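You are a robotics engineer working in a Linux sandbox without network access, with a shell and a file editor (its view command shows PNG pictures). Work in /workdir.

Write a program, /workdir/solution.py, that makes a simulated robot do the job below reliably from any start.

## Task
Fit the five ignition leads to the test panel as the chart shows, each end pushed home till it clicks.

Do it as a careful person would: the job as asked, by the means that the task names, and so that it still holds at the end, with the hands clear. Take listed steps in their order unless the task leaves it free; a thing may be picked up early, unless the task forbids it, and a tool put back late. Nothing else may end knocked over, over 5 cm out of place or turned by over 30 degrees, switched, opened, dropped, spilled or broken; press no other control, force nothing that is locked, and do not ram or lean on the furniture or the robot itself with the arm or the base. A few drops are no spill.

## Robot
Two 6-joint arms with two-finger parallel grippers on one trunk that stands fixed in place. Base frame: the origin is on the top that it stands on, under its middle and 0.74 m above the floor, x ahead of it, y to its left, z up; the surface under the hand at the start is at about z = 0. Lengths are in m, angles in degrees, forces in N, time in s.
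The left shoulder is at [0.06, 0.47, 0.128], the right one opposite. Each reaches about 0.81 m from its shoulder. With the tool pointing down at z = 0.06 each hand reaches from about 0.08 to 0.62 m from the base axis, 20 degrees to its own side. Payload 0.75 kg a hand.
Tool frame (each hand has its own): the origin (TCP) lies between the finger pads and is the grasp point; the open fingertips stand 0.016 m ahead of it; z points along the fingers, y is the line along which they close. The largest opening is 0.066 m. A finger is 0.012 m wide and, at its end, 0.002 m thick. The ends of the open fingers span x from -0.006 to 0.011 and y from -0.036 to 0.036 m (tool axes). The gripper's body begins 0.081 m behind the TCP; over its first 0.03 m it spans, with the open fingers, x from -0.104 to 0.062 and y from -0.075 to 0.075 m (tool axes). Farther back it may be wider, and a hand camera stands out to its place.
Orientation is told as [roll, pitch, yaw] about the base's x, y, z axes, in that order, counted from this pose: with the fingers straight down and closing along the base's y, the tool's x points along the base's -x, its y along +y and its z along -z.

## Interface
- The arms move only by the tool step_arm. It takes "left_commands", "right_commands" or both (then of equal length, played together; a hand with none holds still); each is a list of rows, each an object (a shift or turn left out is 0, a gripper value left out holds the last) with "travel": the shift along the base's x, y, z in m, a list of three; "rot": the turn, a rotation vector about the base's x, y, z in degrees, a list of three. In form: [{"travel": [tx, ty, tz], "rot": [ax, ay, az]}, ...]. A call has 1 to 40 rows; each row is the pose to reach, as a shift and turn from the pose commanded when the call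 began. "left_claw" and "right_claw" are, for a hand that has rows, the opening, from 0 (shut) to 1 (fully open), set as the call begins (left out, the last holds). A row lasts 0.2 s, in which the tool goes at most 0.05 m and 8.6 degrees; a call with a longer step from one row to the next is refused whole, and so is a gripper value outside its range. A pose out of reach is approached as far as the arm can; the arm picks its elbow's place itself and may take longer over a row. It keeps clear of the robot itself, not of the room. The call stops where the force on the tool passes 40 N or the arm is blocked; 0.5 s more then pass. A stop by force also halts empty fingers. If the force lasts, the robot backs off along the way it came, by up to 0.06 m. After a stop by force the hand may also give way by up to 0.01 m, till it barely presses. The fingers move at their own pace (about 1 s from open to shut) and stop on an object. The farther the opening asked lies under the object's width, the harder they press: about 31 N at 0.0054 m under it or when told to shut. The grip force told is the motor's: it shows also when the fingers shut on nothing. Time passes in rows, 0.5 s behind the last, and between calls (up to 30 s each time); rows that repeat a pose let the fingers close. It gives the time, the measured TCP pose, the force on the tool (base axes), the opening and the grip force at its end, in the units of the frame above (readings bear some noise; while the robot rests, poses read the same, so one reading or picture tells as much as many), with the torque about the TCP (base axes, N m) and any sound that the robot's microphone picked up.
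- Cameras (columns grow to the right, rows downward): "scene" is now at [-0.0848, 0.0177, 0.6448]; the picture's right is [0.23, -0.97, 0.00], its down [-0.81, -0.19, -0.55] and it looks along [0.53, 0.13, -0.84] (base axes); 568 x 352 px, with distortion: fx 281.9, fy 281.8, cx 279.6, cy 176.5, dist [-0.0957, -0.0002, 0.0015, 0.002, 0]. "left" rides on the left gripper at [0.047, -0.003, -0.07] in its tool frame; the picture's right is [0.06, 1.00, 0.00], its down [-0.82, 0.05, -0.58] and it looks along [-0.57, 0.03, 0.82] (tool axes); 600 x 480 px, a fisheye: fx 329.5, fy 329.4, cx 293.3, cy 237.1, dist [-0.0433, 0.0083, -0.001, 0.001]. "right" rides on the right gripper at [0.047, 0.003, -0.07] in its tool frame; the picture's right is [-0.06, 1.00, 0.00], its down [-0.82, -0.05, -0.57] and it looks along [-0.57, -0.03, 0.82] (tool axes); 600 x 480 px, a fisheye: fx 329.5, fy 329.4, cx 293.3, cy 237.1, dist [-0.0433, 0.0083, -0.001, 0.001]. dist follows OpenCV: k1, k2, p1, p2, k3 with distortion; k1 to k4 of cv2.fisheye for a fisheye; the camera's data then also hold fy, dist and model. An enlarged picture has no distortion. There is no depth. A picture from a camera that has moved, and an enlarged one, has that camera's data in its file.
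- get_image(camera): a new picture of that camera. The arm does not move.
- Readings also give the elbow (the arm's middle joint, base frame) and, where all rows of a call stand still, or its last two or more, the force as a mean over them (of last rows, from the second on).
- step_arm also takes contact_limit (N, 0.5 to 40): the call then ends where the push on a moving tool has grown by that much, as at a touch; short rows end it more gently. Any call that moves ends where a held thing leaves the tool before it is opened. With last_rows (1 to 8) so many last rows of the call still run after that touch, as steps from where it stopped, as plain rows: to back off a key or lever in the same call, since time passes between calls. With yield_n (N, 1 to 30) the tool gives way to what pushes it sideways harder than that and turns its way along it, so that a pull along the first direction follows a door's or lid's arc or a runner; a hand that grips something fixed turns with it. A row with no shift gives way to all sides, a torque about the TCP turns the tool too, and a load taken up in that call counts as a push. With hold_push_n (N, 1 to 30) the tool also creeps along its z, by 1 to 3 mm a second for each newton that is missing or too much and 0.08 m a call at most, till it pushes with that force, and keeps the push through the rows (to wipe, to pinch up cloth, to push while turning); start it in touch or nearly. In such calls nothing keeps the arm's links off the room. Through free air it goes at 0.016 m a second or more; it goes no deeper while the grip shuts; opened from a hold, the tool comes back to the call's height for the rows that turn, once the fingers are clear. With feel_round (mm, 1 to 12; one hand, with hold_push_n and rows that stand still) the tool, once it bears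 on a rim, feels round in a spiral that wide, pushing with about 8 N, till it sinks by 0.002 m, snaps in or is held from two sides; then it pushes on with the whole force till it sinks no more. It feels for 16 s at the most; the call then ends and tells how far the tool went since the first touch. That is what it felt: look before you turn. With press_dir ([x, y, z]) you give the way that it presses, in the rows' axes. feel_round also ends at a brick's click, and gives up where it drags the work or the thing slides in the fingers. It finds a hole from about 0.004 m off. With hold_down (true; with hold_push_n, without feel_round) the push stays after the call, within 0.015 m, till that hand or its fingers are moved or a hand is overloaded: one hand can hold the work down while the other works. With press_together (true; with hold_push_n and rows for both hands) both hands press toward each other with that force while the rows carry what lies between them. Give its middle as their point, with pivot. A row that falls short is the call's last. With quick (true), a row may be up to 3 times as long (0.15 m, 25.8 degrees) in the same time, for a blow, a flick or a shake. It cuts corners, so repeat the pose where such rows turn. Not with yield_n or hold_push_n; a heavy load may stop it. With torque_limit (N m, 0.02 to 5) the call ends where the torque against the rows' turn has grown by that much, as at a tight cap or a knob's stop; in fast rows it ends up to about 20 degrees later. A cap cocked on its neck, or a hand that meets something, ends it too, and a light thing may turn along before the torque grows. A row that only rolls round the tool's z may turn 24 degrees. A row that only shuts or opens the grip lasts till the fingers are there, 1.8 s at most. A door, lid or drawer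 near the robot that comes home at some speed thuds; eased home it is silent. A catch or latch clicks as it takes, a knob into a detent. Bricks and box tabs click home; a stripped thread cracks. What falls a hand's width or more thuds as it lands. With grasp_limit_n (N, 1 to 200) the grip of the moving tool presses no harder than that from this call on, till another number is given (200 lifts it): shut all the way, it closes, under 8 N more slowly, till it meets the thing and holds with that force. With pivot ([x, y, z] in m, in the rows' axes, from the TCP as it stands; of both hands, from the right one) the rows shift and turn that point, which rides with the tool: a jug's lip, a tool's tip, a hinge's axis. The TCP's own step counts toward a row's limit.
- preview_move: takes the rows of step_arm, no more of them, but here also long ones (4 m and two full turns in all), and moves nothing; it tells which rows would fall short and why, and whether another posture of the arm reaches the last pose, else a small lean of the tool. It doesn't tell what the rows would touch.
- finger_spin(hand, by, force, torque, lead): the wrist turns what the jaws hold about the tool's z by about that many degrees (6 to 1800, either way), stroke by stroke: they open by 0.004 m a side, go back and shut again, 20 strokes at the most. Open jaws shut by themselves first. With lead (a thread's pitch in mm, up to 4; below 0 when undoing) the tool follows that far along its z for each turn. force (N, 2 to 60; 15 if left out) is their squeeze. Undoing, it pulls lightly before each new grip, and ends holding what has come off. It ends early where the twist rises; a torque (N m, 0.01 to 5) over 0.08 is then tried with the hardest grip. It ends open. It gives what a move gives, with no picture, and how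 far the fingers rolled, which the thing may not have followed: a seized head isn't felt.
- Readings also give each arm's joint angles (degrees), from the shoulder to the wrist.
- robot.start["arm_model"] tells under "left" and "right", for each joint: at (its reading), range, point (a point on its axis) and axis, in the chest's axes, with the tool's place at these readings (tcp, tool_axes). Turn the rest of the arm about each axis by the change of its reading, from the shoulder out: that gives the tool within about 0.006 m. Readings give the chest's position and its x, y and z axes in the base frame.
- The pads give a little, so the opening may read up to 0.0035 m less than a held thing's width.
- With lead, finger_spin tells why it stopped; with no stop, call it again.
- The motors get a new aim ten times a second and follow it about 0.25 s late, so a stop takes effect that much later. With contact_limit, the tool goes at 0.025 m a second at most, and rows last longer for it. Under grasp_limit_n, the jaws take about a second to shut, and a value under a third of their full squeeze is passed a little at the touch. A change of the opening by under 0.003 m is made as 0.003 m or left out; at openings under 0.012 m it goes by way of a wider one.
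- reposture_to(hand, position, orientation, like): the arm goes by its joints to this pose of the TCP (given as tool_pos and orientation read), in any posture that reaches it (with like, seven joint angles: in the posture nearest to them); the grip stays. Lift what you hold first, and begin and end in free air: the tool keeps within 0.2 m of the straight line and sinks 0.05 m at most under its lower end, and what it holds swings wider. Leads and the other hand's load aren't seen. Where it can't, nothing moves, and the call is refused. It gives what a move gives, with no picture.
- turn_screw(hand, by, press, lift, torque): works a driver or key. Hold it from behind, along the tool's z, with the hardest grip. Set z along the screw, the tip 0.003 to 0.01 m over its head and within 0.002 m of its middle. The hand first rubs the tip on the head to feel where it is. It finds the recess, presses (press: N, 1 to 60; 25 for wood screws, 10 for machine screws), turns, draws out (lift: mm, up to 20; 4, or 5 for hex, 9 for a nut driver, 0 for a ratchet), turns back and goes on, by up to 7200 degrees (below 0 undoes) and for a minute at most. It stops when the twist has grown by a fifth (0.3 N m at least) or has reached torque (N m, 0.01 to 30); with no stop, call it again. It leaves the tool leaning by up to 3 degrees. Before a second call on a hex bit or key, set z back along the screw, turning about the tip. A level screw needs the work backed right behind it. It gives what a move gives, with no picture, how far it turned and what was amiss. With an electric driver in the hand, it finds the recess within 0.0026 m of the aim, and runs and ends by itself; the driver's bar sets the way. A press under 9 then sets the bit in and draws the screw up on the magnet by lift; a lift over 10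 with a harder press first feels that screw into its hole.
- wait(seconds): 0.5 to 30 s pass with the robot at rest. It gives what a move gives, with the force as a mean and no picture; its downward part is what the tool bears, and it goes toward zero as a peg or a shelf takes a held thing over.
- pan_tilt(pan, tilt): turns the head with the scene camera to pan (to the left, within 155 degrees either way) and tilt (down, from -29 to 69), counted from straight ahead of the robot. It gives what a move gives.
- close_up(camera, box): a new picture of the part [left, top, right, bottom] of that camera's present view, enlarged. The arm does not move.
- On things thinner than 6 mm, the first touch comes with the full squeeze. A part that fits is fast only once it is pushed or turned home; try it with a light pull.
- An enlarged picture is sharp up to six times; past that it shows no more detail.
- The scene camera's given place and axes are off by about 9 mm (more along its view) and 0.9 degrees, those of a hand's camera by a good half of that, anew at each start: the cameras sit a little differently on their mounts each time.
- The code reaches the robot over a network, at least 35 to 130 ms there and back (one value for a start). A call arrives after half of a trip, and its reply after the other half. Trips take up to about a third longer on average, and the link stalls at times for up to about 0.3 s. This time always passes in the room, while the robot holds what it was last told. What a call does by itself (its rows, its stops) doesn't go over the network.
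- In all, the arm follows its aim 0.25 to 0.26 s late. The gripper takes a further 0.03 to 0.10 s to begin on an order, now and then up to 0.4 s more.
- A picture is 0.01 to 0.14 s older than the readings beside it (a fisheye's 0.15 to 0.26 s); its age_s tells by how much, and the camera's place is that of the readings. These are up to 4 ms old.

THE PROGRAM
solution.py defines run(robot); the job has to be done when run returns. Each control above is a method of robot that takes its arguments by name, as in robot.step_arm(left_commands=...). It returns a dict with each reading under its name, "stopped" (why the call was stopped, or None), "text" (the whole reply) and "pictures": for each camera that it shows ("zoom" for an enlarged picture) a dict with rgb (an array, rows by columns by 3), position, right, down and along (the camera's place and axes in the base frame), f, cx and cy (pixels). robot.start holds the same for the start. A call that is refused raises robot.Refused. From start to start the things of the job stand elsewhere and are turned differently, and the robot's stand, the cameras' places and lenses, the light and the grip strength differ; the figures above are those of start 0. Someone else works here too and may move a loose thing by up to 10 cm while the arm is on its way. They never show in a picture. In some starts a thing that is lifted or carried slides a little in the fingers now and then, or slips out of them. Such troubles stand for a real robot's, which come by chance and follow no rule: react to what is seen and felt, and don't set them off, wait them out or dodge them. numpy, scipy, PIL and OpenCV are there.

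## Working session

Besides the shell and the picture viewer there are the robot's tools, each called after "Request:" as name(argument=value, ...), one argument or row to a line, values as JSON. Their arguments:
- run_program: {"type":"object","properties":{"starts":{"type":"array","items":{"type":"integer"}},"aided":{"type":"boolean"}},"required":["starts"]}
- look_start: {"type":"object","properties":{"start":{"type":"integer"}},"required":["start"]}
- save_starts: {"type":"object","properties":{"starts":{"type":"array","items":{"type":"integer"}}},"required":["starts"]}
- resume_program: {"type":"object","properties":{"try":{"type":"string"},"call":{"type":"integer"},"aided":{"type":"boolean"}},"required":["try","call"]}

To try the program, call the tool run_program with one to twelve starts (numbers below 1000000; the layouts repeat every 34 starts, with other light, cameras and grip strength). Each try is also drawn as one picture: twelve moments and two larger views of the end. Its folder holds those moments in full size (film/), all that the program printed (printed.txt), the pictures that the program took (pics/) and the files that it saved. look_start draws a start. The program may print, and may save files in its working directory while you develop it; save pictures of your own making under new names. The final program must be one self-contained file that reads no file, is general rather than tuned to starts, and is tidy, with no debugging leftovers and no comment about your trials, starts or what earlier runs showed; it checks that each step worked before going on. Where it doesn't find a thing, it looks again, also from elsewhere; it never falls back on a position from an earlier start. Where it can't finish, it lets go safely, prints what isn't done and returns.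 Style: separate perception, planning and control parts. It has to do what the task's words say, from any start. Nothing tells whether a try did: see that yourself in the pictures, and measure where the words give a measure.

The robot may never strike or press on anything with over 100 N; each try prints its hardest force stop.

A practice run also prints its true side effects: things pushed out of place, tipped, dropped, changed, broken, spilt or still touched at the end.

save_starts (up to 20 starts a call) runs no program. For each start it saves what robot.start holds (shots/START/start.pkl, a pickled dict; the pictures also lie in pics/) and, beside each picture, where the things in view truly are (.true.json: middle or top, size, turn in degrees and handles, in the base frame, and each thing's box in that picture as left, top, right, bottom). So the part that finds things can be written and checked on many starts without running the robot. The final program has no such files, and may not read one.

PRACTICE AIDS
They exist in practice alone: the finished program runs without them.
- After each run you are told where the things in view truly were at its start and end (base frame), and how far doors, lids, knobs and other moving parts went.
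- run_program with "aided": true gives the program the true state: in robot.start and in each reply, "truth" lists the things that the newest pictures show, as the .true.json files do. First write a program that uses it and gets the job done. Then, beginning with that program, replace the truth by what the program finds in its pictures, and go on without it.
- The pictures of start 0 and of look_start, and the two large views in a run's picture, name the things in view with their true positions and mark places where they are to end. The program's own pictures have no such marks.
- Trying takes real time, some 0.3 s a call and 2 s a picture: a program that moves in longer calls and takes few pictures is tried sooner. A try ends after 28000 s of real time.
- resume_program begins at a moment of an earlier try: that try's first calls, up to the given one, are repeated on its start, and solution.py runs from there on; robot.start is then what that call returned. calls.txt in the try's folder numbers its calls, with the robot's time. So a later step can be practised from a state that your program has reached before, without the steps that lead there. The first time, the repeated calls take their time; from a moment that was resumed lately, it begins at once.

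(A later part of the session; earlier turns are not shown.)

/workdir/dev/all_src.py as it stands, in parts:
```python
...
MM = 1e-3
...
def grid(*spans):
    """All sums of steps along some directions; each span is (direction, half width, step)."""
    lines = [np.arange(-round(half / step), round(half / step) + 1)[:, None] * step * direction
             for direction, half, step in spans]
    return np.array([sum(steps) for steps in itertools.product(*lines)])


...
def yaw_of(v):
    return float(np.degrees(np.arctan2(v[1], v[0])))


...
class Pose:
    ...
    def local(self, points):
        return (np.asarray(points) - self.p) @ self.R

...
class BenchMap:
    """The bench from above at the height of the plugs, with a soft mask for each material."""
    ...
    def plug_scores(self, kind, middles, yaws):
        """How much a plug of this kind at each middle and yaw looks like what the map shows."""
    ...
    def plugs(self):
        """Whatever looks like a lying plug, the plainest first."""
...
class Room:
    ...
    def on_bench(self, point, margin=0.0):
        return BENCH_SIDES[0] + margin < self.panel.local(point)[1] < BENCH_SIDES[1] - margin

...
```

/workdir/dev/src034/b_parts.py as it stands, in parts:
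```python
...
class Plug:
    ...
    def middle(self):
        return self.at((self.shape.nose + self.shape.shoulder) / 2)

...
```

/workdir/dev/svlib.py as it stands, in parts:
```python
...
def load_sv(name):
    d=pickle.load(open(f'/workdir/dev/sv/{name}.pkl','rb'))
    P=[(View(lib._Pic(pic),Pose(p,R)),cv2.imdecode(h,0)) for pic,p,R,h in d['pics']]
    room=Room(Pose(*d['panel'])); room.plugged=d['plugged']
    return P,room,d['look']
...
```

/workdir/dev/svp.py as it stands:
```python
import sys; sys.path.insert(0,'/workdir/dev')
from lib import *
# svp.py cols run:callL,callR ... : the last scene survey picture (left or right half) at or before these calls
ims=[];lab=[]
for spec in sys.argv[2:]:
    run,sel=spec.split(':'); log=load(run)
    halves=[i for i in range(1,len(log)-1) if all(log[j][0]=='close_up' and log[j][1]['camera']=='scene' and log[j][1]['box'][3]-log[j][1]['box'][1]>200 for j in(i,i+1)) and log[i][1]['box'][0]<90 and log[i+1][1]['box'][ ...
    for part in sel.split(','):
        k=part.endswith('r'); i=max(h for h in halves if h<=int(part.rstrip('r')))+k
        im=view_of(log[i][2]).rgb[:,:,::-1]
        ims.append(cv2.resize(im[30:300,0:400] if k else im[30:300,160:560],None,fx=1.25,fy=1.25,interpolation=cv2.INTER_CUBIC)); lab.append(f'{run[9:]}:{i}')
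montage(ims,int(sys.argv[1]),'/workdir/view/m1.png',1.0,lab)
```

View /workdir/view/m1.png

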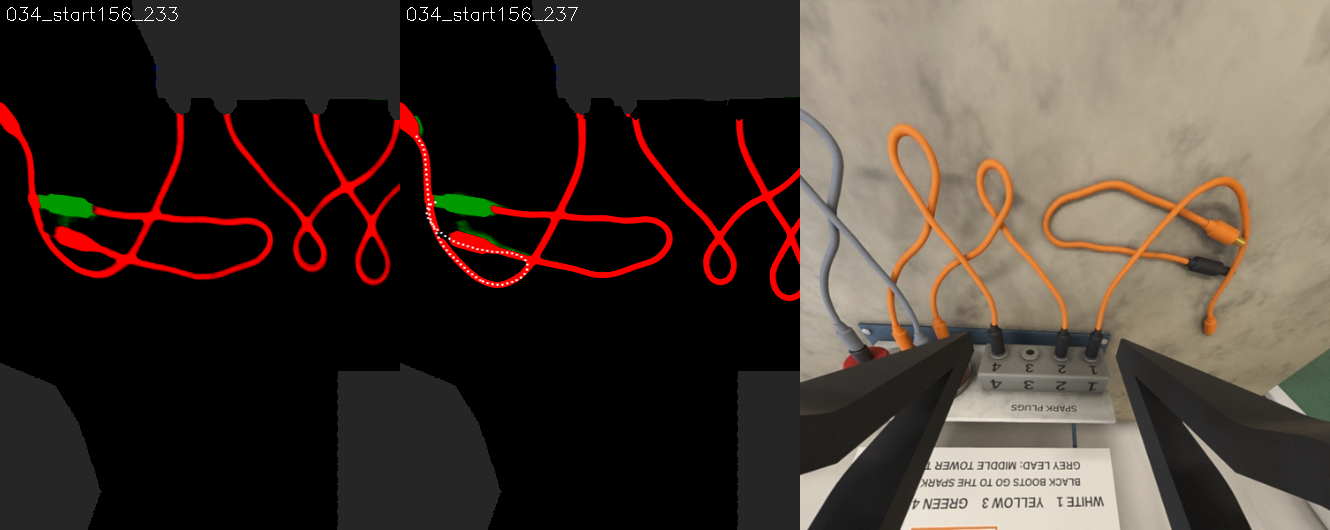

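```bash
cd /workdir/dev && cat ../src/b_parts.py | sed -n 1,117p; cat svlib.py; cat > or1.py <<'E'
from svlib import *
lib.note=lambda *a:None
for n in sys.argv[1:]:
    P,room,look=load_sv(n)
    B=BenchMap(P)
    for p in B.plugs():
        if not room.on_bench(p.tip): continue
        out=[]
        for flip in (0,180):
            near=p.middle[:2]+grid((p.axis[:2],12*MM,MM),(np.array([-p.axis[1],p.axis[0]]),2*MM,MM))
            sc=B.plug_scores(p.kind,near,np.radians(yaw_of(p.axis)+flip+np.arange(-10,11,2)))
            i,j=np.unravel_index(sc.argmax(),sc.shape)
            out.append((round(float(sc.max()),2),round((near[i]-p.middle[:2])@p.axis[:2]*1000)))
        print(n,p.kind,np.round(room.panel.local(p.tip)*1000),round(yaw_of(p.axis)),out)
E
python or1.py 034_start156_233 034_start156_237 034_start156_031
```

```text
# ======================================================================================
# The parts: their shapes, and what the chart asks for
# ======================================================================================


def tower(angle):
    return 0.0, 31 * np.cos(np.radians(angle)), 31 * np.sin(np.radians(angle))


# Panel frame: origin on the bench under the mouth of the middle tower, x into the sockets.
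CAP_HEIGHT = 80 * MM
SOCKETS = {name: np.array(place) * MM + CAP_HEIGHT * Z_AXIS for name, place in {
    "1": (4, 210, -16), "2": (4, 168, -16), "3": (4, 126, -16), "4": (4, 84, -16),
    "white": tower(20), "yellow": tower(110), "green": tower(200), "blue": tower(290),
    "middle": (0, 0, 0), "coil": (0, -88, -8)}.items()}
OUTERMOST = "1", "coil"

# The chart's leads from the bottom of the cap upward, so that no plug is in the fingers' way.
# Each has the hand that fits it best and its two ends, in the order in which they are best fitted.
CHART = [("left", (("boot", "2"), ("orange", "blue"))),
         ("right", (("orange", "green"), ("boot", "4"))),
         ("right", (("grey", "coil"), ("grey", "middle"))),
         ("left", (("boot", "1"), ("orange", "white"))),
         ("left", (("boot", "3"), ("orange", "yellow")))]
PLUG_FOR = {socket: kind for _, ends in CHART for kind, socket in ends}

# Solid parts of the panel and of what stands round it: x, y and z from and to.
PANEL_BOXES = np.array([
    (13, 103, -135, 254, 0, 7),         # foot plate
    (4, 44, 60, 236, 42, 97),           # block with the spark plugs
    (0, 44, -45, 45, 35, 125),          # distributor cap
    (0, 44, -112, -64, 48, 96),         # coil
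    (42, 50, -119, 238, 0, 147),        # board
    (100, 275, 196, 224, 0, 120),       # legs of the chart
    (100, 275, -106, -78, 0, 120),
    (186, 275, -156, 274, 113, 600),    # chart
    (312, 500, -900, 900, 0, 900),      # wall
]).reshape(-1, 3, 2) * MM
BENCH_SIDES = -500 * MM, 660 * MM


def hole_radius(name):
    return (5.6 if name.isdigit() else 4.15) * MM


@dataclass(frozen=True, eq=False)
class PlugShape:
    """A turned part: (distance from the tip, radius), ending in a stub of its cable."""
    profile: np.ndarray
    nose: float
    shoulder: float
    length: float
    radius: float
    nose_radius: float


def plug_shape(nose, nose_radius, shoulder, radius, neck):
    length = shoulder + 10
    profile = [(0, nose_radius - 0.8), (0.8, nose_radius), (nose, nose_radius), (nose, radius - 0.6),
               (nose + 0.6, radius), (shoulder, radius), (shoulder + neck, 5.4), (length, 4), (length, 3),
               (length + 12, 3)]
    return PlugShape(np.array(profile) * MM, *np.array([nose, shoulder, length, radius, nose_radius]) * MM)


SHAPES = {"boot": plug_shape(22, 5.4, 56, 8.5, 3),
          "orange": plug_shape(14, 4.0, 40, 7.5, 2),
          "grey": plug_shape(14, 4.0, 40, 7.5, 2)}

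# Outline of the +y fingertip as the hand camera sees it (tool frame, y from the pad).
FINGER_OUTLINE = np.array([(14.3, 14.4, -12.0), (9.1, 1.45, 15.9), (9.1, -0.1, 15.9),
                           (-0.9, -0.1, 16.0), (-11.3, 2.8, -12.5)]) * MM
FULL_OPENING = 66 * MM
CABLE_LENGTH = 385 * MM


def finger_corners(opening, z):
    """Corners of the two fingers' cross-sections at a tool-frame z."""
    back = 16 * MM - z
    x = -0.9 * MM - min(0.365 * back, 18 * MM), 9.1 * MM + min(0.186 * back, 10 * MM)
    y = opening / 2, opening / 2 + 1.5 * MM + min(0.46 * back, 22 * MM)
    return np.array([[(a, side * b, z) for a in x for b in y] for side in (-1, 1)])


@dataclass(frozen=True, eq=False)
class Plug:
    """One end of a lead: its tip, and the direction in which that points."""
    kind: str
    tip: np.ndarray
    axis: np.ndarray

    @property
    def shape(self):
        return SHAPES[self.kind]

    @property
    def middle(self):
        return self.at((self.shape.nose + self.shape.shoulder) / 2)

    @property
    def rear(self):
        return self.at(self.shape.length)

    def at(self, depth):
        return self.tip - depth * self.axis

    def seen_from(self, frame):
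        return self.carried_by(frame.inverse())

    def carried_by(self, frame):
        return Plug(self.kind, frame.apply(self.tip), frame.R @ self.axis)

    def moved(self, shift, spin):
        """Shifted, and turned about the middle of its body."""
        R = turn(spin)
        return Plug(self.kind, self.middle + shift + R @ (self.tip - self.middle), R @ self.axis)


import sys; sys.path.insert(0,'/workdir/dev')
from lib import *
import lib
def load_sv(name):
    d=pickle.load(open(f'/workdir/dev/sv/{name}.pkl','rb'))
    P=[(View(lib._Pic(pic),Pose(p,R)),cv2.imdecode(h,0)) for pic,p,R,h in d['pics']]
    room=Room(Pose(*d['panel'])); room.plugged=d['plugged']
    return P,room,d['look']
def half_of(room): return [a[1] for _,e in CHART for a,b in (e,e[::-1]) if a[1] in room.plugged and b[1] not in room.plugged]
034_start156_233 boot [-114.  310.    8.] -109 [(0.94, -1), (0.81, 6)]
034_start156_233 orange [-125.  366.    8.] 71 [(0.94, -1), (0.55, -9)]
034_start156_233 orange [  8. 422.   8.] 36 [(0.72, -2), (0.54, -10)]
034_start156_237 boot [-100.  309.    8.] -92 [(0.98, 0), (0.83, 4)]
034_start156_237 orange [-131.  371.    8.] 76 [(0.94, 1), (0.54, -10)]
034_start156_237 orange [  9. 422.   8.] 34 [(0.68, 0), (0.55, -10)]
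034_start156_031 orange [  39. -256.    8.] 1 [(1.0, 0), (0.59, -8)]
034_start156_031 orange [-12. 277.   8.] 2 [(1.0, 0), (0.6, -8)]
034_start156_031 boot [ 65. 456.   8.] 31 [(0.99, 0), (0.72, 11)]
034_start156_031 boot [  51. -298.    8.] 0 [(0.98, 1), (0.68, 12)]
034_start156_031 orange [136. 376.   8.] -34 [(0.98, -1), (0.54, -7)]
034_start156_031 boot [ -1. 233.   8.] 1 [(0.96, 0), (0.74, 12)]
034_start156_031 orange [ 32. 486.   8.] 35 [(0.89, 0), (0.59, -8)]
034_start156_031 boot [120. 337.   8.] -37 [(0.82, 1), (0.59, 12)]
034_start156_031 grey [  51. -170.    8.] -21 [(0.81, 0), (0.35, -5)]
034_start156_031 grey [  32. -208.    8.] -22 [(0.78, -1), (0.37, -12)]
034_start156_031 boot [110. 332.   8.] -36 [(0.75, 0), (0.47, 10)]
```

```bash
cd /workdir && cat src/f_planning.py
```

```text
# ======================================================================================
# Planning: clearance
# ======================================================================================


def box_surface(*spans):
    lines = [np.linspace(low, high, int((high - low) / 14) + 2) for low, high in spans]
    points = np.array(list(itertools.product(*lines)))
    return points[np.any((points == np.min(spans, 1)) | (points == np.max(spans, 1)), axis=1)]


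# The hand behind its fingers as balls in the tool frame: x, y, z and radius.
HAND_BODY = MM * np.r_[
    np.pad(box_surface((-40, 40), (-75, 75), (-111, -81)), ((0, 0), (0, 1))),
    np.pad(box_surface((-104, -40), (-30, 30), (-125, -81)), ((0, 0), (0, 1))),
    [(47, 0, -70, 22), (52, 0, -90, 25), (0, 0, -135, 45), (0, 0, -170, 45), (0, 0, -200, 48)]]


def finger_balls(opening):
    corners = np.array([finger_corners(opening, z) for z in np.r_[16:-33:-6, -42:-82:-10] * MM])
    points = np.concatenate([corners, (corners[:, :, :2] + corners[:, :, 2:]) / 2], 2).reshape(-1, 3)
    return np.pad(points, ((0, 0), (0, 1)))


def plug_balls(plug):
    return np.c_[np.linspace(plug.tip, plug.rear, 6), np.full(6, plug.shape.radius)]


def rod_distances(points, a, b):
    along = np.clip((points - a) @ (b - a) / ((b - a) @ (b - a)), 0, 1)
    return np.linalg.norm(points - a - along[:, None] * (b - a), axis=1)


class Room:
    """What the hands have to keep off: the panel with its plugs, the chart, the wall and the robot."""

    ROBOT = [(np.zeros(3), 0.7 * Z_AXIS, 0.05)] + [
        (np.array([0.06, y, -0.1]), np.array([0.06, y, 0.08]), 0.11) for y in (-0.47, 0.47)]
    MIDDLE, HALF_FRONT = 55 * MM, 200 * MM

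    def __init__(self, panel):
        self.panel = panel
        self.plugged = {}

    def seated(self, kind, socket):
        """A plug as it sits when it is home in that socket."""
        return Plug(kind, SOCKETS[socket] + SHAPES[kind].nose * X_AXIS, X_AXIS).carried_by(self.panel)

    def fitted_plugs(self, but=None):
        return [self.seated(kind, socket) for socket, kind in self.plugged.items() if socket != but]

    def outward(self, point, side):
        """How far a point is from the middle of the panel, toward one side."""
        return side * (self.panel.local(point)[1] - self.MIDDLE)

    def in_front(self, plug):
        """Whether a lying plug is where the leads will hang."""
        return abs(self.outward(plug.middle, 1)) < self.HALF_FRONT

    def under_leads(self, plug, margin, but=None):
        """Whether the fitted leads, whose loops narrow toward the robot, hang over this lying plug."""
        x, y, _ = self.panel.local(plug.middle)
        span = [SOCKETS[socket][1] for socket in self.plugged if socket != but]
        margin += 0.7 * min(x + 60 * MM, 0)
        return bool(span) and x > -175 * MM and min(span) - margin < y < max(span) + margin

    def swept(self, lead, socket, points):
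        """The share of these points that a lead is dragged over on its way to the socket."""
        goal = self.panel.apply(SOCKETS[socket] - 0.12 * X_AXIS)[:2]
        hull = cv2.convexHull(np.vstack([*lead.parts, goal]).astype(np.float32))
        return np.mean([cv2.pointPolygonTest(hull, point, False) > 0 for point in points.tolist()])

    def on_bench(self, point, margin=0.0):
        return BENCH_SIDES[0] + margin < self.panel.local(point)[1] < BENCH_SIDES[1] - margin

    def solids(self):
        """Hulls round what may hide the bench."""
        boxes = [self.panel.apply(list(itertools.product(*box))) for box in PANEL_BOXES[:5]]
        mast = np.array(list(itertools.product((-0.06, 0.045), (-0.05, 0.05), (0, 0.3))))
        return boxes + [mast] + [plug_hull(plug, 2 * MM) for plug in self.fitted_plugs()]

    def gap(self, frame, balls, but=None):
        """The least distance from balls, given in a frame, to anything but the bench and the plug in one socket."""
        points, radii = frame.apply(balls[:, :3]), balls[:, 3]
        local = self.panel.local(points)[:, None]
        outside = np.maximum(PANEL_BOXES[..., 0] - local, local - PANEL_BOXES[..., 1])
        gaps = np.where(outside.max(2) > 0, np.linalg.norm(np.maximum(outside, 0), axis=2), outside.max(2)).min(1)
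        for a, b, radius in self.ROBOT + [(plug.tip, plug.rear, plug.shape.radius) for plug in self.fitted_plugs(but)]:
            gaps = np.minimum(gaps, rod_distances(points, a, b) - radius)
        return float(np.min(gaps - radii))

    def gaps(self, model, angles, opening, but=None, held=None):
        """How far the fingers with their load are from things, and the rest of the arm from these and the bench."""
        tool, points, _ = model.chain(angles)
        forearm = np.c_[tool.local(np.linspace(points[4], points[2], 5)), np.full(5, 45 * MM)]
        body = np.r_[HAND_BODY, forearm]
        height = np.min(tool.apply(body[:, :3])[:, 2] - body[:, 3])
        fingers = finger_balls(opening)
        if held is not None:
            fingers = np.r_[fingers, plug_balls(held)]
        return self.gap(tool, fingers, but), min(self.gap(tool, body, but), height)


def shortfall(value, wanted):
    return max(0.0, 1 - value / wanted) ** 2


def strain(angles):
    """Cost of a posture that is stretched out or has its wrist nearly straight."""
    return 4 * shortfall(angles[2] - 0.4, 0.45) + 3 * shortfall(angles[4] - 0.2, 0.5)


# ======================================================================================
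# Planning: fitting a plug
# ======================================================================================

@dataclass(frozen=True, eq=False)
class Fit:
    """How the hand stands when the plug that it holds is home."""
    pose: Pose
    inward: np.ndarray
    roll: float
    cost: float

    @property
    def up(self):
        """Square to the plug, the way in which the fingers come off it."""
        return unit(np.cross(self.inward, self.pose.R[:, 1]))

    def drawn(self, back, up=0.0):
        return self.pose.moved(up * self.up - back * self.inward)


def grip_frame(plug, pitch, roll, depth):
    """The tool's pose for a grip on a lying plug, with the fingertips level with its underside."""
    R = align(heading(yaw_of(plug.axis)), plug.axis) @ tool_axes(yaw_of(plug.axis), pitch, roll)
    upright = tool_axes(0, pitch)
    tips = FINGER_OUTLINE[2:4] @ upright.T
    offset = [-tips[:, 0].mean() + 3 * MM, 0, -tips[:, 2].min() - plug.shape.radius]
    return Pose(plug.at(depth) + R @ upright.T @ offset, R)


def usual_depth(kind):
    return SHAPES[kind].shoulder - (12 if kind == "boot" else 9) * MM


def usual_hold(kind, pitch):
    """A plug in the tool frame, as a grip with this pitch should leave it."""
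    plug = Plug(kind, np.zeros(3), X_AXIS)
    return plug.seen_from(grip_frame(plug, pitch, 0.0, usual_depth(kind)))


def levelled(held):
    """The tool's axes at which the held plug points along x and the fingers close along y."""
    across = unit(Y_AXIS - held.axis[1] * held.axis)
    return np.array([held.axis, across, np.cross(held.axis, across)])


def release_opening(kind):
    return 2 * SHAPES[kind].radius + 5 * MM


def plan_fit(room, model, side, held, socket, rolls=range(-15, 66, 5)):
    """The best roll about the held plug's axis for pushing it into the socket, or None."""
    seated = room.seated(held.kind, socket)
    upright = room.panel.R @ levelled(held)
    best = None
    for roll in sorted(rolls, key=abs):
        if best is not None and (roll / 50) ** 2 > best.cost:
            break
        R = turn(seated.axis * np.radians(-side * roll)) @ upright
        pose = Pose(seated.tip - R @ held.tip, R)
        angles = model.posture(pose.moved(np.array([12, 0, 8]) * MM))
        if angles is None:
            continue
        fingers, body = room.gaps(model, model.inverse(pose, angles), release_opening(held.kind), but=socket)
        cost = strain(angles) + 6 * shortfall(fingers, 5 * MM) + 6 * shortfall(body, 20 * MM) + (roll / 50) ** 2
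        if fingers > 0 and body > 4 * MM and (best is None or cost < best.cost):
            best = Fit(pose, seated.axis, roll, cost)
    return best


# ======================================================================================
# Planning: gripping a plug
# ======================================================================================

HOVER, ABOVE = 45 * MM, 20 * MM


@dataclass(frozen=True, eq=False)
class Grip:
    """How the hand takes a lying plug: its lean, how far behind the tip, and from where it comes."""
    plug: Plug
    pitch: float
    roll: float
    depth: float
    cost: float
    standoff: np.ndarray
    gaps: tuple = (5 * MM, 5 * MM)     # between the plug and the open fingers, on its right and on its left
    crowding: float = 0.0              # from 0 to 1, how likely the fingers are to catch something else too

    @property
    def radius(self):
        return float(np.interp(self.depth, *self.plug.shape.profile.T))

    @property
    def opening(self):
        return sum(self.gaps) + 2 * self.radius

    @property
    def across(self):
        return unit(np.cross(Z_AXIS, self.plug.axis))

    @property
    def centred(self):
        """The tool's pose with the plug midway between the fingers, and the lower one clear of the bench."""
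        dip = self.plug.shape.radius * abs(np.sin(np.radians(self.roll)))
        air = max(self.plug.middle[2] - self.plug.shape.radius - 4 * MM, 0)
        return grip_frame(self.plug, self.pitch, self.roll, self.depth).moved(max(dip - air, 0) * Z_AXIS)

    @property
    def held(self):
        return self.plug.seen_from(self.centred)

    @property
    def pose(self):
        return self.centred.moved((self.gaps[1] - self.gaps[0]) / 2 * self.across)

    @property
    def above(self):
        return self.pose.moved(ABOVE * Z_AXIS)

    @property
    def hover(self):
        return self.pose.moved(HOVER * Z_AXIS + self.standoff)

    def holds(self, opening):
        """Whether shut fingers that stand this wide have what they were meant to take."""
        return -4 * MM < opening - 2 * self.radius < 0.5 * MM

    def sweep(self, side, near, far):
        """Rows of points beside the plug, between two distances from it, that a fingertip passes over."""
        middle = self.plug.at(self.depth) - (self.plug.shape.radius - 3 * MM) * Z_AXIS
        rows = middle + side * (self.radius + np.arange(near, far, MM))[:, None] * self.across
        return rows[:, None] + grid((self.plug.axis, 7 * MM, 1.75 * MM))


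def fitting_holds(room, model, side, kind, socket):
    """Pitch, roll, depth and cost of the grips from which a plug can go into the socket."""
    holds = []
    for pitch in (20, 26, 33, 40):
        fit = plan_fit(room, model, side, usual_hold(kind, pitch), socket)
        if fit is not None:
            holds += [(pitch, roll, usual_depth(kind), fit.cost + ((pitch - 26) / 20) ** 2 + (roll / 14) ** 2)
                      for roll in (0, -10, 10, -18, 18, -28, 28, -38, 38)]
    return holds


def shifting_holds(kind):
    """For some places on a plug and its cable, the grips there that only serve to lay it elsewhere."""
    shape = SHAPES[kind]
    depths = [(usual_depth(kind), 0.0), (shape.nose + 6 * MM, 0.5),
              (shape.length + 12 * MM, 0.7), (shape.length + 28 * MM, 1.2)]
    return [[(pitch, roll, depth, cost + abs(pitch - 20) / 40 + abs(roll) / 20)
             for pitch in (-25, 0, 20, 36) for roll in (0, -15, 15, -30, 30)] for depth, cost in depths]


def place_fingers(grip, sight):
    """The grip with the depth and gaps at which the shutting fingers meet the least of what the sight shows.

    Where something lies close beside the plug, the finger leaves no gap and wedges in between the two.
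    """
    stray = 0.12 * max(grip.depth - grip.plug.shape.length, 0)     # by which a cable may leave the plug's line

    def best_gap(option, side):
        gaps = []
        for gap in (5 * MM, 3.5 * MM, 0):
            points = option.sweep(side, stray + sight.BLUR, stray + max(gap + 3 * MM, sight.BLUR + MM))
            share = sight.clutter(points).mean(1).max()
            gaps.append((share + 20 * (5 * MM - gap), share, stray + gap))
        return min(gaps)

    options = []
    for shift in (0, -3 * MM, 3 * MM):
        option = replace(grip, depth=grip.depth + shift)
        costs, shares, gaps = zip(*(best_gap(option, side) for side in (-1, 1)))
        options.append((sum(costs) + 20 * abs(shift), replace(option, gaps=gaps, crowding=np.tanh(3 * sum(shares)))))
    return min(options, key=lambda option: option[0])[1]


def plan_grip(room, model, plug, holds):
    """The best of these holds for a lying plug, or None. Near the panel the hand comes from in front of it."""
    standoffs = [(12 * MM * plug.axis, 0.0)] + [(-back * MM * room.panel.R[:, 0], back / 100) for back in (15, 40)]
    options = [Grip(plug, pitch, roll, depth, cost + extra, standoff)
               for pitch, roll, depth, cost in holds for standoff, extra in standoffs]
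    best = None
    for grip in sorted(options, key=lambda grip: grip.cost):
        if best is not None and grip.cost > best.cost:
            break
        postures = [model.posture(pose) for pose in (grip.pose, grip.above, grip.hover.moved(10 * MM * Z_AXIS))]
        if any(angles is None for angles in postures) or abs(postures[0][5] - postures[2][5]) > 1:
            continue
        fingers, body = np.min([room.gaps(model, angles, grip.opening) for angles in postures], 0)
        cost = grip.cost + strain(postures[2]) / 2 + 4 * shortfall(fingers, 10 * MM) + 4 * shortfall(body, 20 * MM)
        cost += 2 * (room.gap(grip.hover, plug_balls(grip.held)) < 2 * MM)
        if fingers > MM and body > 5 * MM and (best is None or cost < best.cost):
            best = replace(grip, cost=cost)
    return best


@dataclass(frozen=True, eq=False)
class Rest:
    """Where a plug had best be laid: how far out from the panel's middle, and near which point of its cable."""
    outward: float = 0.26
    tether: np.ndarray = None


def plan_rest(room, model, bench, held, side, rest):
    """The tool's pose for laying a held plug on a free spot on the arm's side, or None.

    The farther out, the farther ahead it has to lie, because of the arm's own foot.
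    """
    outward = np.clip(rest.outward, 0.26, 0.5)
    home = room.panel.apply([-0.08 + 0.6 * (outward - 0.26), room.MIDDLE + side * outward, held.shape.radius])
    options = []
    for shift in grid((X_AXIS, 0.15, 0.025), (Y_AXIS, 0.2, 0.025)):
        for yaw in (0, 25, 50):
            plug = Plug(held.kind, home + shift, heading(side * yaw))
            along = np.linspace(plug.tip, plug.rear, 5)
            if room.on_bench(plug.tip, 0.08) and (rest.tether is None or norm(plug.rear - rest.tether) < 0.2):
                free = min(bench.at("room", along).min(), 20 * MM) * (1 - bench.at("unseen", along).max())
                options.append((norm(shift) / 0.05 + abs(yaw - 30) / 60 - free / 0.008 + 4 * room.in_front(plug), plug))
    for _, plug in sorted(options, key=lambda option: option[0]):
        R = align(X_AXIS, plug.axis) @ levelled(held)
        pose = Pose(plug.tip - R @ held.tip, R)
        angles = model.posture(pose.moved(0.06 * Z_AXIS))
        if angles is not None:
            fingers, body = room.gaps(model, model.inverse(pose, angles), 30 * MM)
            if fingers > 20 * MM and body > 5 * MM:
                return pose
    return None


def plan_station(room, model, place):
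    """A pose near this place from which the hand's camera looks down on the bench, or None."""
    for shift in sorted(grid((X_AXIS, 0.04, 0.04), (Y_AXIS, 0.12, 0.04), (Z_AXIS, 0.04, 0.04)), key=norm):
        for pitch in (12, 0, 25):
            pose = Pose(place + shift, tool_axes(0, pitch))
            angles = model.posture(pose)
            if angles is not None and min(room.gaps(model, angles, FULL_OPENING)) > 30 * MM:
                return pose
    return None


# ======================================================================================
# Planning: routes
# ======================================================================================


def line(model, start, goal, step=20 * MM):
    """Postures from start to goal that keep the tool on a straight line where the arm can."""
    a, b = model.forward(start).p, model.forward(goal).p
    count = int(max(norm(b - a) / step, np.abs(goal - start).max() / 0.12)) + 1
    path = []
    for share in np.linspace(0, 1, count + 1)[1:-1]:
        seed = start + share * (goal - start)
        angles = model.inverse(Pose(a + share * (b - a), model.forward(seed).R), seed)
        path.append(seed if angles is None or angles[2] < 0.35 else angles)
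    return path + [goal]


def shifted_posture(model, angles, shift):
    """The posture with the tool shifted, drawn in toward the shoulder if need be; or None."""
    pose = model.forward(angles).moved(shift)
    inward = unit((model.points[1] - pose.p) * [1, 1, 0])
    for step in np.arange(0, 0.13, 0.015):
        other = model.posture(pose.moved(step * inward))
        if other is not None and abs(other[5] - angles[5]) < 2:
            return other
    return None


def plan_route(room, model, start, goal, opening, held, height):
    """Postures from start to goal by way of a cruising height, in front of the panel if need be; or None."""

    def vias(angles, level, front):
        place = room.panel.local(model.forward(angles).p)
        lift, back = max(level - place[2], 0) * Z_AXIS, min(front - place[0], 0) * room.panel.R[:, 0]
        first = back if place[2] < CAP_HEIGHT else lift
        return [shifted_posture(model, angles, shift) for shift in (first, lift + back) if norm(shift) > 5 * MM]

    def clearance(path):
        return min(min(room.gaps(model, angles, opening, held=held)) for angles in path)

    wanted = min(20 * MM, clearance([start, goal]) - MM)
    best, best_gap = None, min(3 * MM, wanted - 3 * MM)
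    for level, front in itertools.product((height, height + 0.05, height + 0.1), (1.0, -0.08, -0.13)):
        stops = [start, *vias(start, level, front), *vias(goal, level, front)[::-1], goal]
        stops = [angles for angles in stops if angles is not None]
        legs = [line(model, a, b) for a, b in zip(stops, stops[1:]) if norm(a - b) > 1e-6]
        path = sum(legs, []) or [goal]
        gap = clearance(path)
        if gap > best_gap:
            best, best_gap = path, gap
        if gap >= wanted:
            break
    return best
```

```bash
cd /workdir && cat src/g_control.py; (nohup python dev/dump.py 034_start188 034_start154 > /tmp/d188.txt 2>&1 &); (nohup python dev/dump.py 034_start228 034_start163 034_start185 034_start165 034_start172 034_start167 034_start182 > /tmp/d228.txt 2>&1 &); cat runs/034_start188/printed.txt | head
```

```text
# ======================================================================================
# Control: one arm
# ======================================================================================


class Setback(Exception):
    """A step did not work; the job looks again and tries anew."""


class Arm:
    """Moves one arm to true poses, and presses with it, in spite of its soft joints."""

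    PLAY = np.radians([0.15, 0.6, 0.45, 0.15, 0.2, 0.18])     # by which friction makes each joint lag
    STIFFNESS = np.array([68.0, 200, 240, 45, 120, 8])         # of each joint, in N m a radian
    TURNING = np.radians(0.1)                                  # a joint's step that is worth a reversal
    MOST_LAG = 63 * MM                                         # beyond this a push needs hold_push_n
    EMPTY = 9 * MM                                             # an opening that is too narrow for a plug

    def __init__(self, robot, hand):
        self.robot, self.hand, self.side = robot, hand, SIDES[hand]
        self.nominal = Kinematics.of(robot.start, hand)
        self.calibration = Calibration(self.nominal, ORIGIN)
        self.lens = View(robot.start["pictures"][hand])
        self.parking = Pose(np.array([0.24, 0.48 * self.side, 0.33]), tool_axes(0, 0))
        self.heard, self.held = "", None
        self.take(robot.start)
        self.mount = self.reading.inverse() @ self.lens.pose
        self.aim, self.slack = self.angles, np.zeros(6)

    @property
    def model(self):
        return self.calibration.model

    @property
    def pose(self):
        return self.model.forward(self.angles)

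    def take(self, reply):
        """Note the readings of a reply."""
        axes = Rotation.from_euler("xyz", reply[f"{self.hand}_orientation"], degrees=True).as_matrix() @ TOOL_DOWN
        self.reading = Pose(np.array(reply[f"{self.hand}_tool_pos"]), axes)
        rough = np.radians(reply[f"{self.hand}_joint angles"])[JOINTS]
        fine = self.nominal.inverse(self.reading, rough)
        self.angles = fine if fine is not None and np.abs(fine - rough).max() < 0.03 else rough
        self.opening = reply[f"{self.hand}_opening"]
        self.force = np.array(reply.get(f"{self.hand}_mean force", reply[f"{self.hand}_wrist_force"]))  # DEV
        self.heard += str(reply.get("heard", ""))
        return reply

    def drive(self, aims, opening=None, **options):
        """Command these joint angles, one set a row. Returns why the call was stopped, or None."""
        origin = self.nominal.forward(self.aim)
        steps = [origin.to(self.nominal.forward(aim)) for aim in aims]
        options[f"{self.hand}_commands"] = [{"travel": step[:3].tolist(), "rot": np.degrees(step[3:]).tolist()}
                                            for step in steps]
        if opening is not None:
            options[f"{self.hand}_claw"] = float(np.clip(opening / FULL_OPENING, 0, 1))
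        try:
            stopped = self.take(self.robot.step_arm(**options))["stopped"]
        except self.robot.Refused as refusal:
            raise Setback(f"a move of the {self.hand} arm was refused: {refusal}") from refusal
        self.aim, self.slack = (self.angles, np.zeros(6)) if stopped else (aims[-1], self.slack)
        return stopped

    def rows(self, aims, pace):
        """The way from the present command through these aims, cut into steps that fit into a row."""
        rows = [self.aim]
        for aim in aims:
            step = self.nominal.forward(rows[-1]).to(self.nominal.forward(aim))
            count = int(max(norm(step[:3]) / pace, norm(step[3:]) / 0.11) + 0.999) or 1
            rows += list(np.linspace(rows[-1], aim, count + 1)[1:])
        return rows[1:]

    def grip(self, opening):
        self.drive([self.aim], opening)

    def follow(self, path, pace=40 * MM, opening=None):
        """Pass through these postures; each joint's command leads by the play that it has to take up."""
        start = before = self.aim - self.PLAY * self.slack
        aims = []
        for angles in path:
            self.slack = np.clip(self.slack + (angles - before) / self.TURNING, -1, 1)
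            aims.append(angles + self.PLAY * self.slack)
            before = angles
        rows = self.rows(aims, pace)
        for first in range(0, len(rows), 30):
            part = rows[first:first + 30]
            stopped = self.drive(part + part[-1:], opening)
            if stopped:
                raise Setback(f"the {self.hand} arm was {stopped}")
        trust = 0.6 + 0.4 * ramp(np.abs(before - start).max(), 0.03, 0.1)
        self.aim = self.aim + trust * (self.angles - before)

    def wound(self, pose, point, force):
        """The aim at which the joints are wound up so that a point of the tool at this pose presses with that force."""
        angles = self.model.inverse(pose, self.angles)
        if angles is None:
            raise Setback(f"the {self.hand} arm cannot reach that far")
        tool, points, axes = self.model.chain(angles)
        jacobian = np.c_[np.cross(axes, tool.apply(point) - points), axes].T
        onward = angles - self.angles + np.linalg.solve(jacobian, np.r_[0.3 * MM * force, 0, 0, 0])
        return angles + self.PLAY * np.clip(onward / self.TURNING, -1, 1) + force @ jacobian[:3] / self.STIFFNESS

    def lag(self, aim):
        return self.nominal.forward(aim).p - self.reading.p

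    def lean(self, steps, point):
        """Go through these poses and forces, with which a point of the held plug presses, a row each."""
        aims = [self.wound(pose, point, force) for pose, force in steps]
        self.drive(self.rows(aims, 25 * MM) + aims[-1:] * 2)
        if self.opening < self.EMPTY:
            raise Setback("the plug has slipped out of the fingers")

    def weakness(self, point):
        """Grows with how far the first joint gives when the hand pushes ahead at this point."""
        reach = (point - self.model.points[0])[:2]
        return norm(reach) * abs(reach[1])

    def push(self, pose, point, force):
        """Make for this pose while a point of the tool presses straight on with that force."""
        aim = self.wound(pose, point, force)
        share = min(self.MOST_LAG / norm(self.lag(aim)), 1)
        self.lean([(pose, share * force)] * 3, point)
        if share < 1:
            way = unit(self.lag(aim) - self.lag(self.wound(pose, point, 0.9 * force)))
            self.drive(self.rows([aim], 40 * MM) + [aim] * 7, hold_push_n=float(force @ way), press_dir=way.tolist())

    def relax(self):
        """Stop pressing."""
        self.slack = np.zeros(6)
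        self.drive(self.rows([self.angles] * 2, 25 * MM))

    def go(self, pose, pace=20 * MM, opening=None):
        """Move on a straight line to a pose nearby."""
        goal = self.model.inverse(pose, self.angles)
        if goal is None:
            raise Setback(f"the {self.hand} arm cannot reach that far")
        self.follow(line(self.model, self.angles, goal, pace), pace * 1.5, opening)

    def travel(self, room, pose, height, opening=None, pace=40 * MM):
        """Move to a pose far off, clear of the room."""
        goal = self.model.posture(pose)
        width = max(self.opening, opening or 0)
        path = None if goal is None else plan_route(room, self.model, self.angles, goal, width, self.held, height)
        if path is None:
            raise Setback(f"the {self.hand} arm has no clear way")
        self.follow(path, pace, opening)

    def park(self, room):
        """Move out of the scene camera's view of the bench."""
        if norm(self.pose.p - self.parking.p) > 0.04:
            self.travel(room, self.parking, 0.2)

    def solids(self):
        """Hulls round the links and the hand."""
        tool, points, _ = self.model.chain(self.angles)
        shoulder, elbow, wrist = points[[1, 2, 4]]
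        foot = shoulder * [1, 1, 0]
        rods = [(foot, foot, 0.125), (foot, shoulder, 0.09), (shoulder, elbow, 0.06), (elbow, wrist, 0.06)]
        hand = [tool.apply(balls[:, None, :3] + (balls[:, 3, None, None] + 8 * MM) * BALL)
                for balls in (HAND_BODY, finger_balls(self.opening))]
        return [np.r_[a + radius * BALL, b + radius * BALL] for a, b, radius in rods] + hand


# ======================================================================================
# Control: pushing a plug home
# ======================================================================================


class Insertion:
    """Works the plug that an arm holds into one socket."""

    INSIDE, OFF_LINE, LAST_STRETCH = 4 * MM, 3.5 * MM, 6.5 * MM
    # Forces ahead, away from the arm's own side and up, one after the other whenever the plug stands still.
    PUSHES = [(10, 0, 0), (14, 0, 0), (18, 0, 0), (22, 0, 3), (24, 5, -3),
              (24, -4, 0), (26, 5, 3), (26, 0, -4), (28, 6, 0)]

    def __init__(self, arm, fit, seated, held):
        self.arm, self.fit, self.seated, self.held = arm, fit, seated, held
        self.nose, self.inward, self.tip = seated.shape.nose, seated.axis, held.tip
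        arm.heard = ""

    @property
    def depth(self):
        """How far the tip is beyond the socket's mouth."""
        return self.nose + (self.arm.pose.apply(self.tip) - self.seated.tip) @ self.inward

    @property
    def in_line(self):
        return norm(np.cross(self.arm.pose.apply(self.tip) - self.seated.tip, self.inward)) < self.OFF_LINE

    @property
    def clicked(self):
        return "snap" in self.arm.heard and self.depth > self.nose - self.INSIDE

    @property
    def deep(self):
        """Whether the socket would hold the plug by itself."""
        return self.clicked or self.in_line and self.depth > self.nose - self.LAST_STRETCH

    def pose_at(self, depth):
        return self.fit.drawn(self.nose - depth)

    def where(self):  # DEV
        plug = self.held.carried_by(self.arm.pose)  # DEV
        return (plug.tip - self.seated.tip + self.nose * self.inward) * 1000, np.degrees(np.cross(self.inward, plug.axis))[1:], self.arm.force, self.arm.heard  # DEV

    def enter(self):
        """Set the tip on the mouth and circle it under a light push until it slips in."""
        for gap in (10, 3):
            self.arm.go(self.pose_at(-gap * MM), pace=4 * MM)
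        note("   set", *self.where())  # DEV
        steps = [(self.pose_at(depth * MM), np.zeros(3)) for depth in (-1, 1, 3)]
        for force, radius in ((4, 1.5), (7, 2.5), (10, 2.5)):
            centre = self.pose_at(max(self.depth, MM) + 2 * MM)
            ring = [centre.moved(radius * MM * turn(angle * self.inward) @ self.fit.up)
                    for angle in np.linspace(0, 2 * np.pi, 9)]
            self.arm.lean(steps + [(pose, force * self.inward) for pose in [centre] * 2 + ring + [centre]], self.tip)
            note("   wiggle", force, *self.where())  # DEV
            if self.depth > self.INSIDE or not self.in_line:
                break
            steps = []
        return self.depth > self.INSIDE and self.in_line

    def shove(self, way, pushes, done):
        """Push (way 1) or pull (way -1) until done, harder and with a waggle each time that the plug stands still."""
        pushes = list(pushes)
        while pushes and not done():
            before, (ahead, aside, up) = self.depth, pushes[0]
            lead = np.clip(self.nose + MM - before, MM, 3 * MM) if way > 0 else -4 * MM
            force = way * (ahead * self.inward - aside * self.arm.side * Y_AXIS) + up * Z_AXIS
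            self.arm.push(self.pose_at(before + lead), self.tip, force)
            note("   push" if way > 0 else "   pull", ahead, *self.where())  # DEV
            if way * (self.depth - before) < 2 * MM:
                del pushes[0]
        self.arm.relax()

    def push_home(self):
        self.shove(1, self.PUSHES, lambda: self.clicked or not self.in_line or self.depth > self.nose + 8 * MM)

    def withdraw(self):
        """Draw the plug out; False if it is fast in the socket."""
        self.arm.relax()
        self.shove(-1, [(0, 0, 0), (3, 0, 0), (6, 0, 0)] + self.PUSHES, lambda: self.depth < 0)
        if self.depth > self.INSIDE and self.in_line:
            return False
        self.arm.go(self.pose_at(-22 * MM), pace=8 * MM)
        return True


Setback at socket 3: the plug is no longer where it was seen
Setback at socket 3: the fingers have not caught the plug alone
Letting go where the hand is: the left arm was stopped in row 9 (left hand): the force on the tool passed its limit at 40 N (the readings are from after the stop); the commanded pose is now the measured one
All five leads are fitted.
real 1448 s, in calls 1339 s, cpu 97 s
```

```bash
cd /workdir && python dev/svp.py 4 034_start188:221,250,290,308,336,367,385,412,436,446,463,480,512,537,557,588; grep -n "UNPLUG\|SETBACK\|SHIFT" runs/034_start188/notes.txt | cut -c1-150; grep -n "stopped" runs/034_start188/calls.txt | head -3
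```

```text
110:[153] right grey coil [ 101.  -187.5    7.5] 4 SHIFT 12.4
113:[155]   grip 20 15 0.031 [5. 5.] 0.0 12.43 SHIFT
186:[262] left UNPLUG 1 0
202:[290] left orange white [ 15.4 338.4   7.5] 1 SHIFT 7.2
205:[292]   grip 20 0 0.031 [5. 5.] 0.0 7.17 SHIFT
260:[367] left orange yellow [-115.2  361.1    7.5] 81 SHIFT 12.9
265:[371]   grip 20 0 0.034 [5. 5.] 0.05 12.86 SHIFT
292:[412] left UNPLUG 3 0
302:[436] left orange yellow [-38.9 152.2   7.5] -48 SHIFT 6.3
308:[442] SETBACK the plug is no longer where it was seen
312:[446] left orange yellow [-24.8 173.4   7.5] -25 SHIFT 7.1
317:[450]   grip 20 0 0.062 [6.4 6.4] 0.0 7.43 SHIFT
320:[459] SETBACK the fingers have not caught the plug alone
324:[463] left orange yellow [-22.  187.3   7.5] -15 SHIFT 7.8
329:[467]   grip 20 0 0.062 [6.4 6.4] 0.0 7.82 SHIFT
359:[512] left UNPLUG 3 0
370:[537] left orange yellow [-76.3 180.5   7.5] -59 SHIFT 5.2
377:[543]   grip 20 0 0.028 [5. 0.] 0.0 5.19 SHIFT
```

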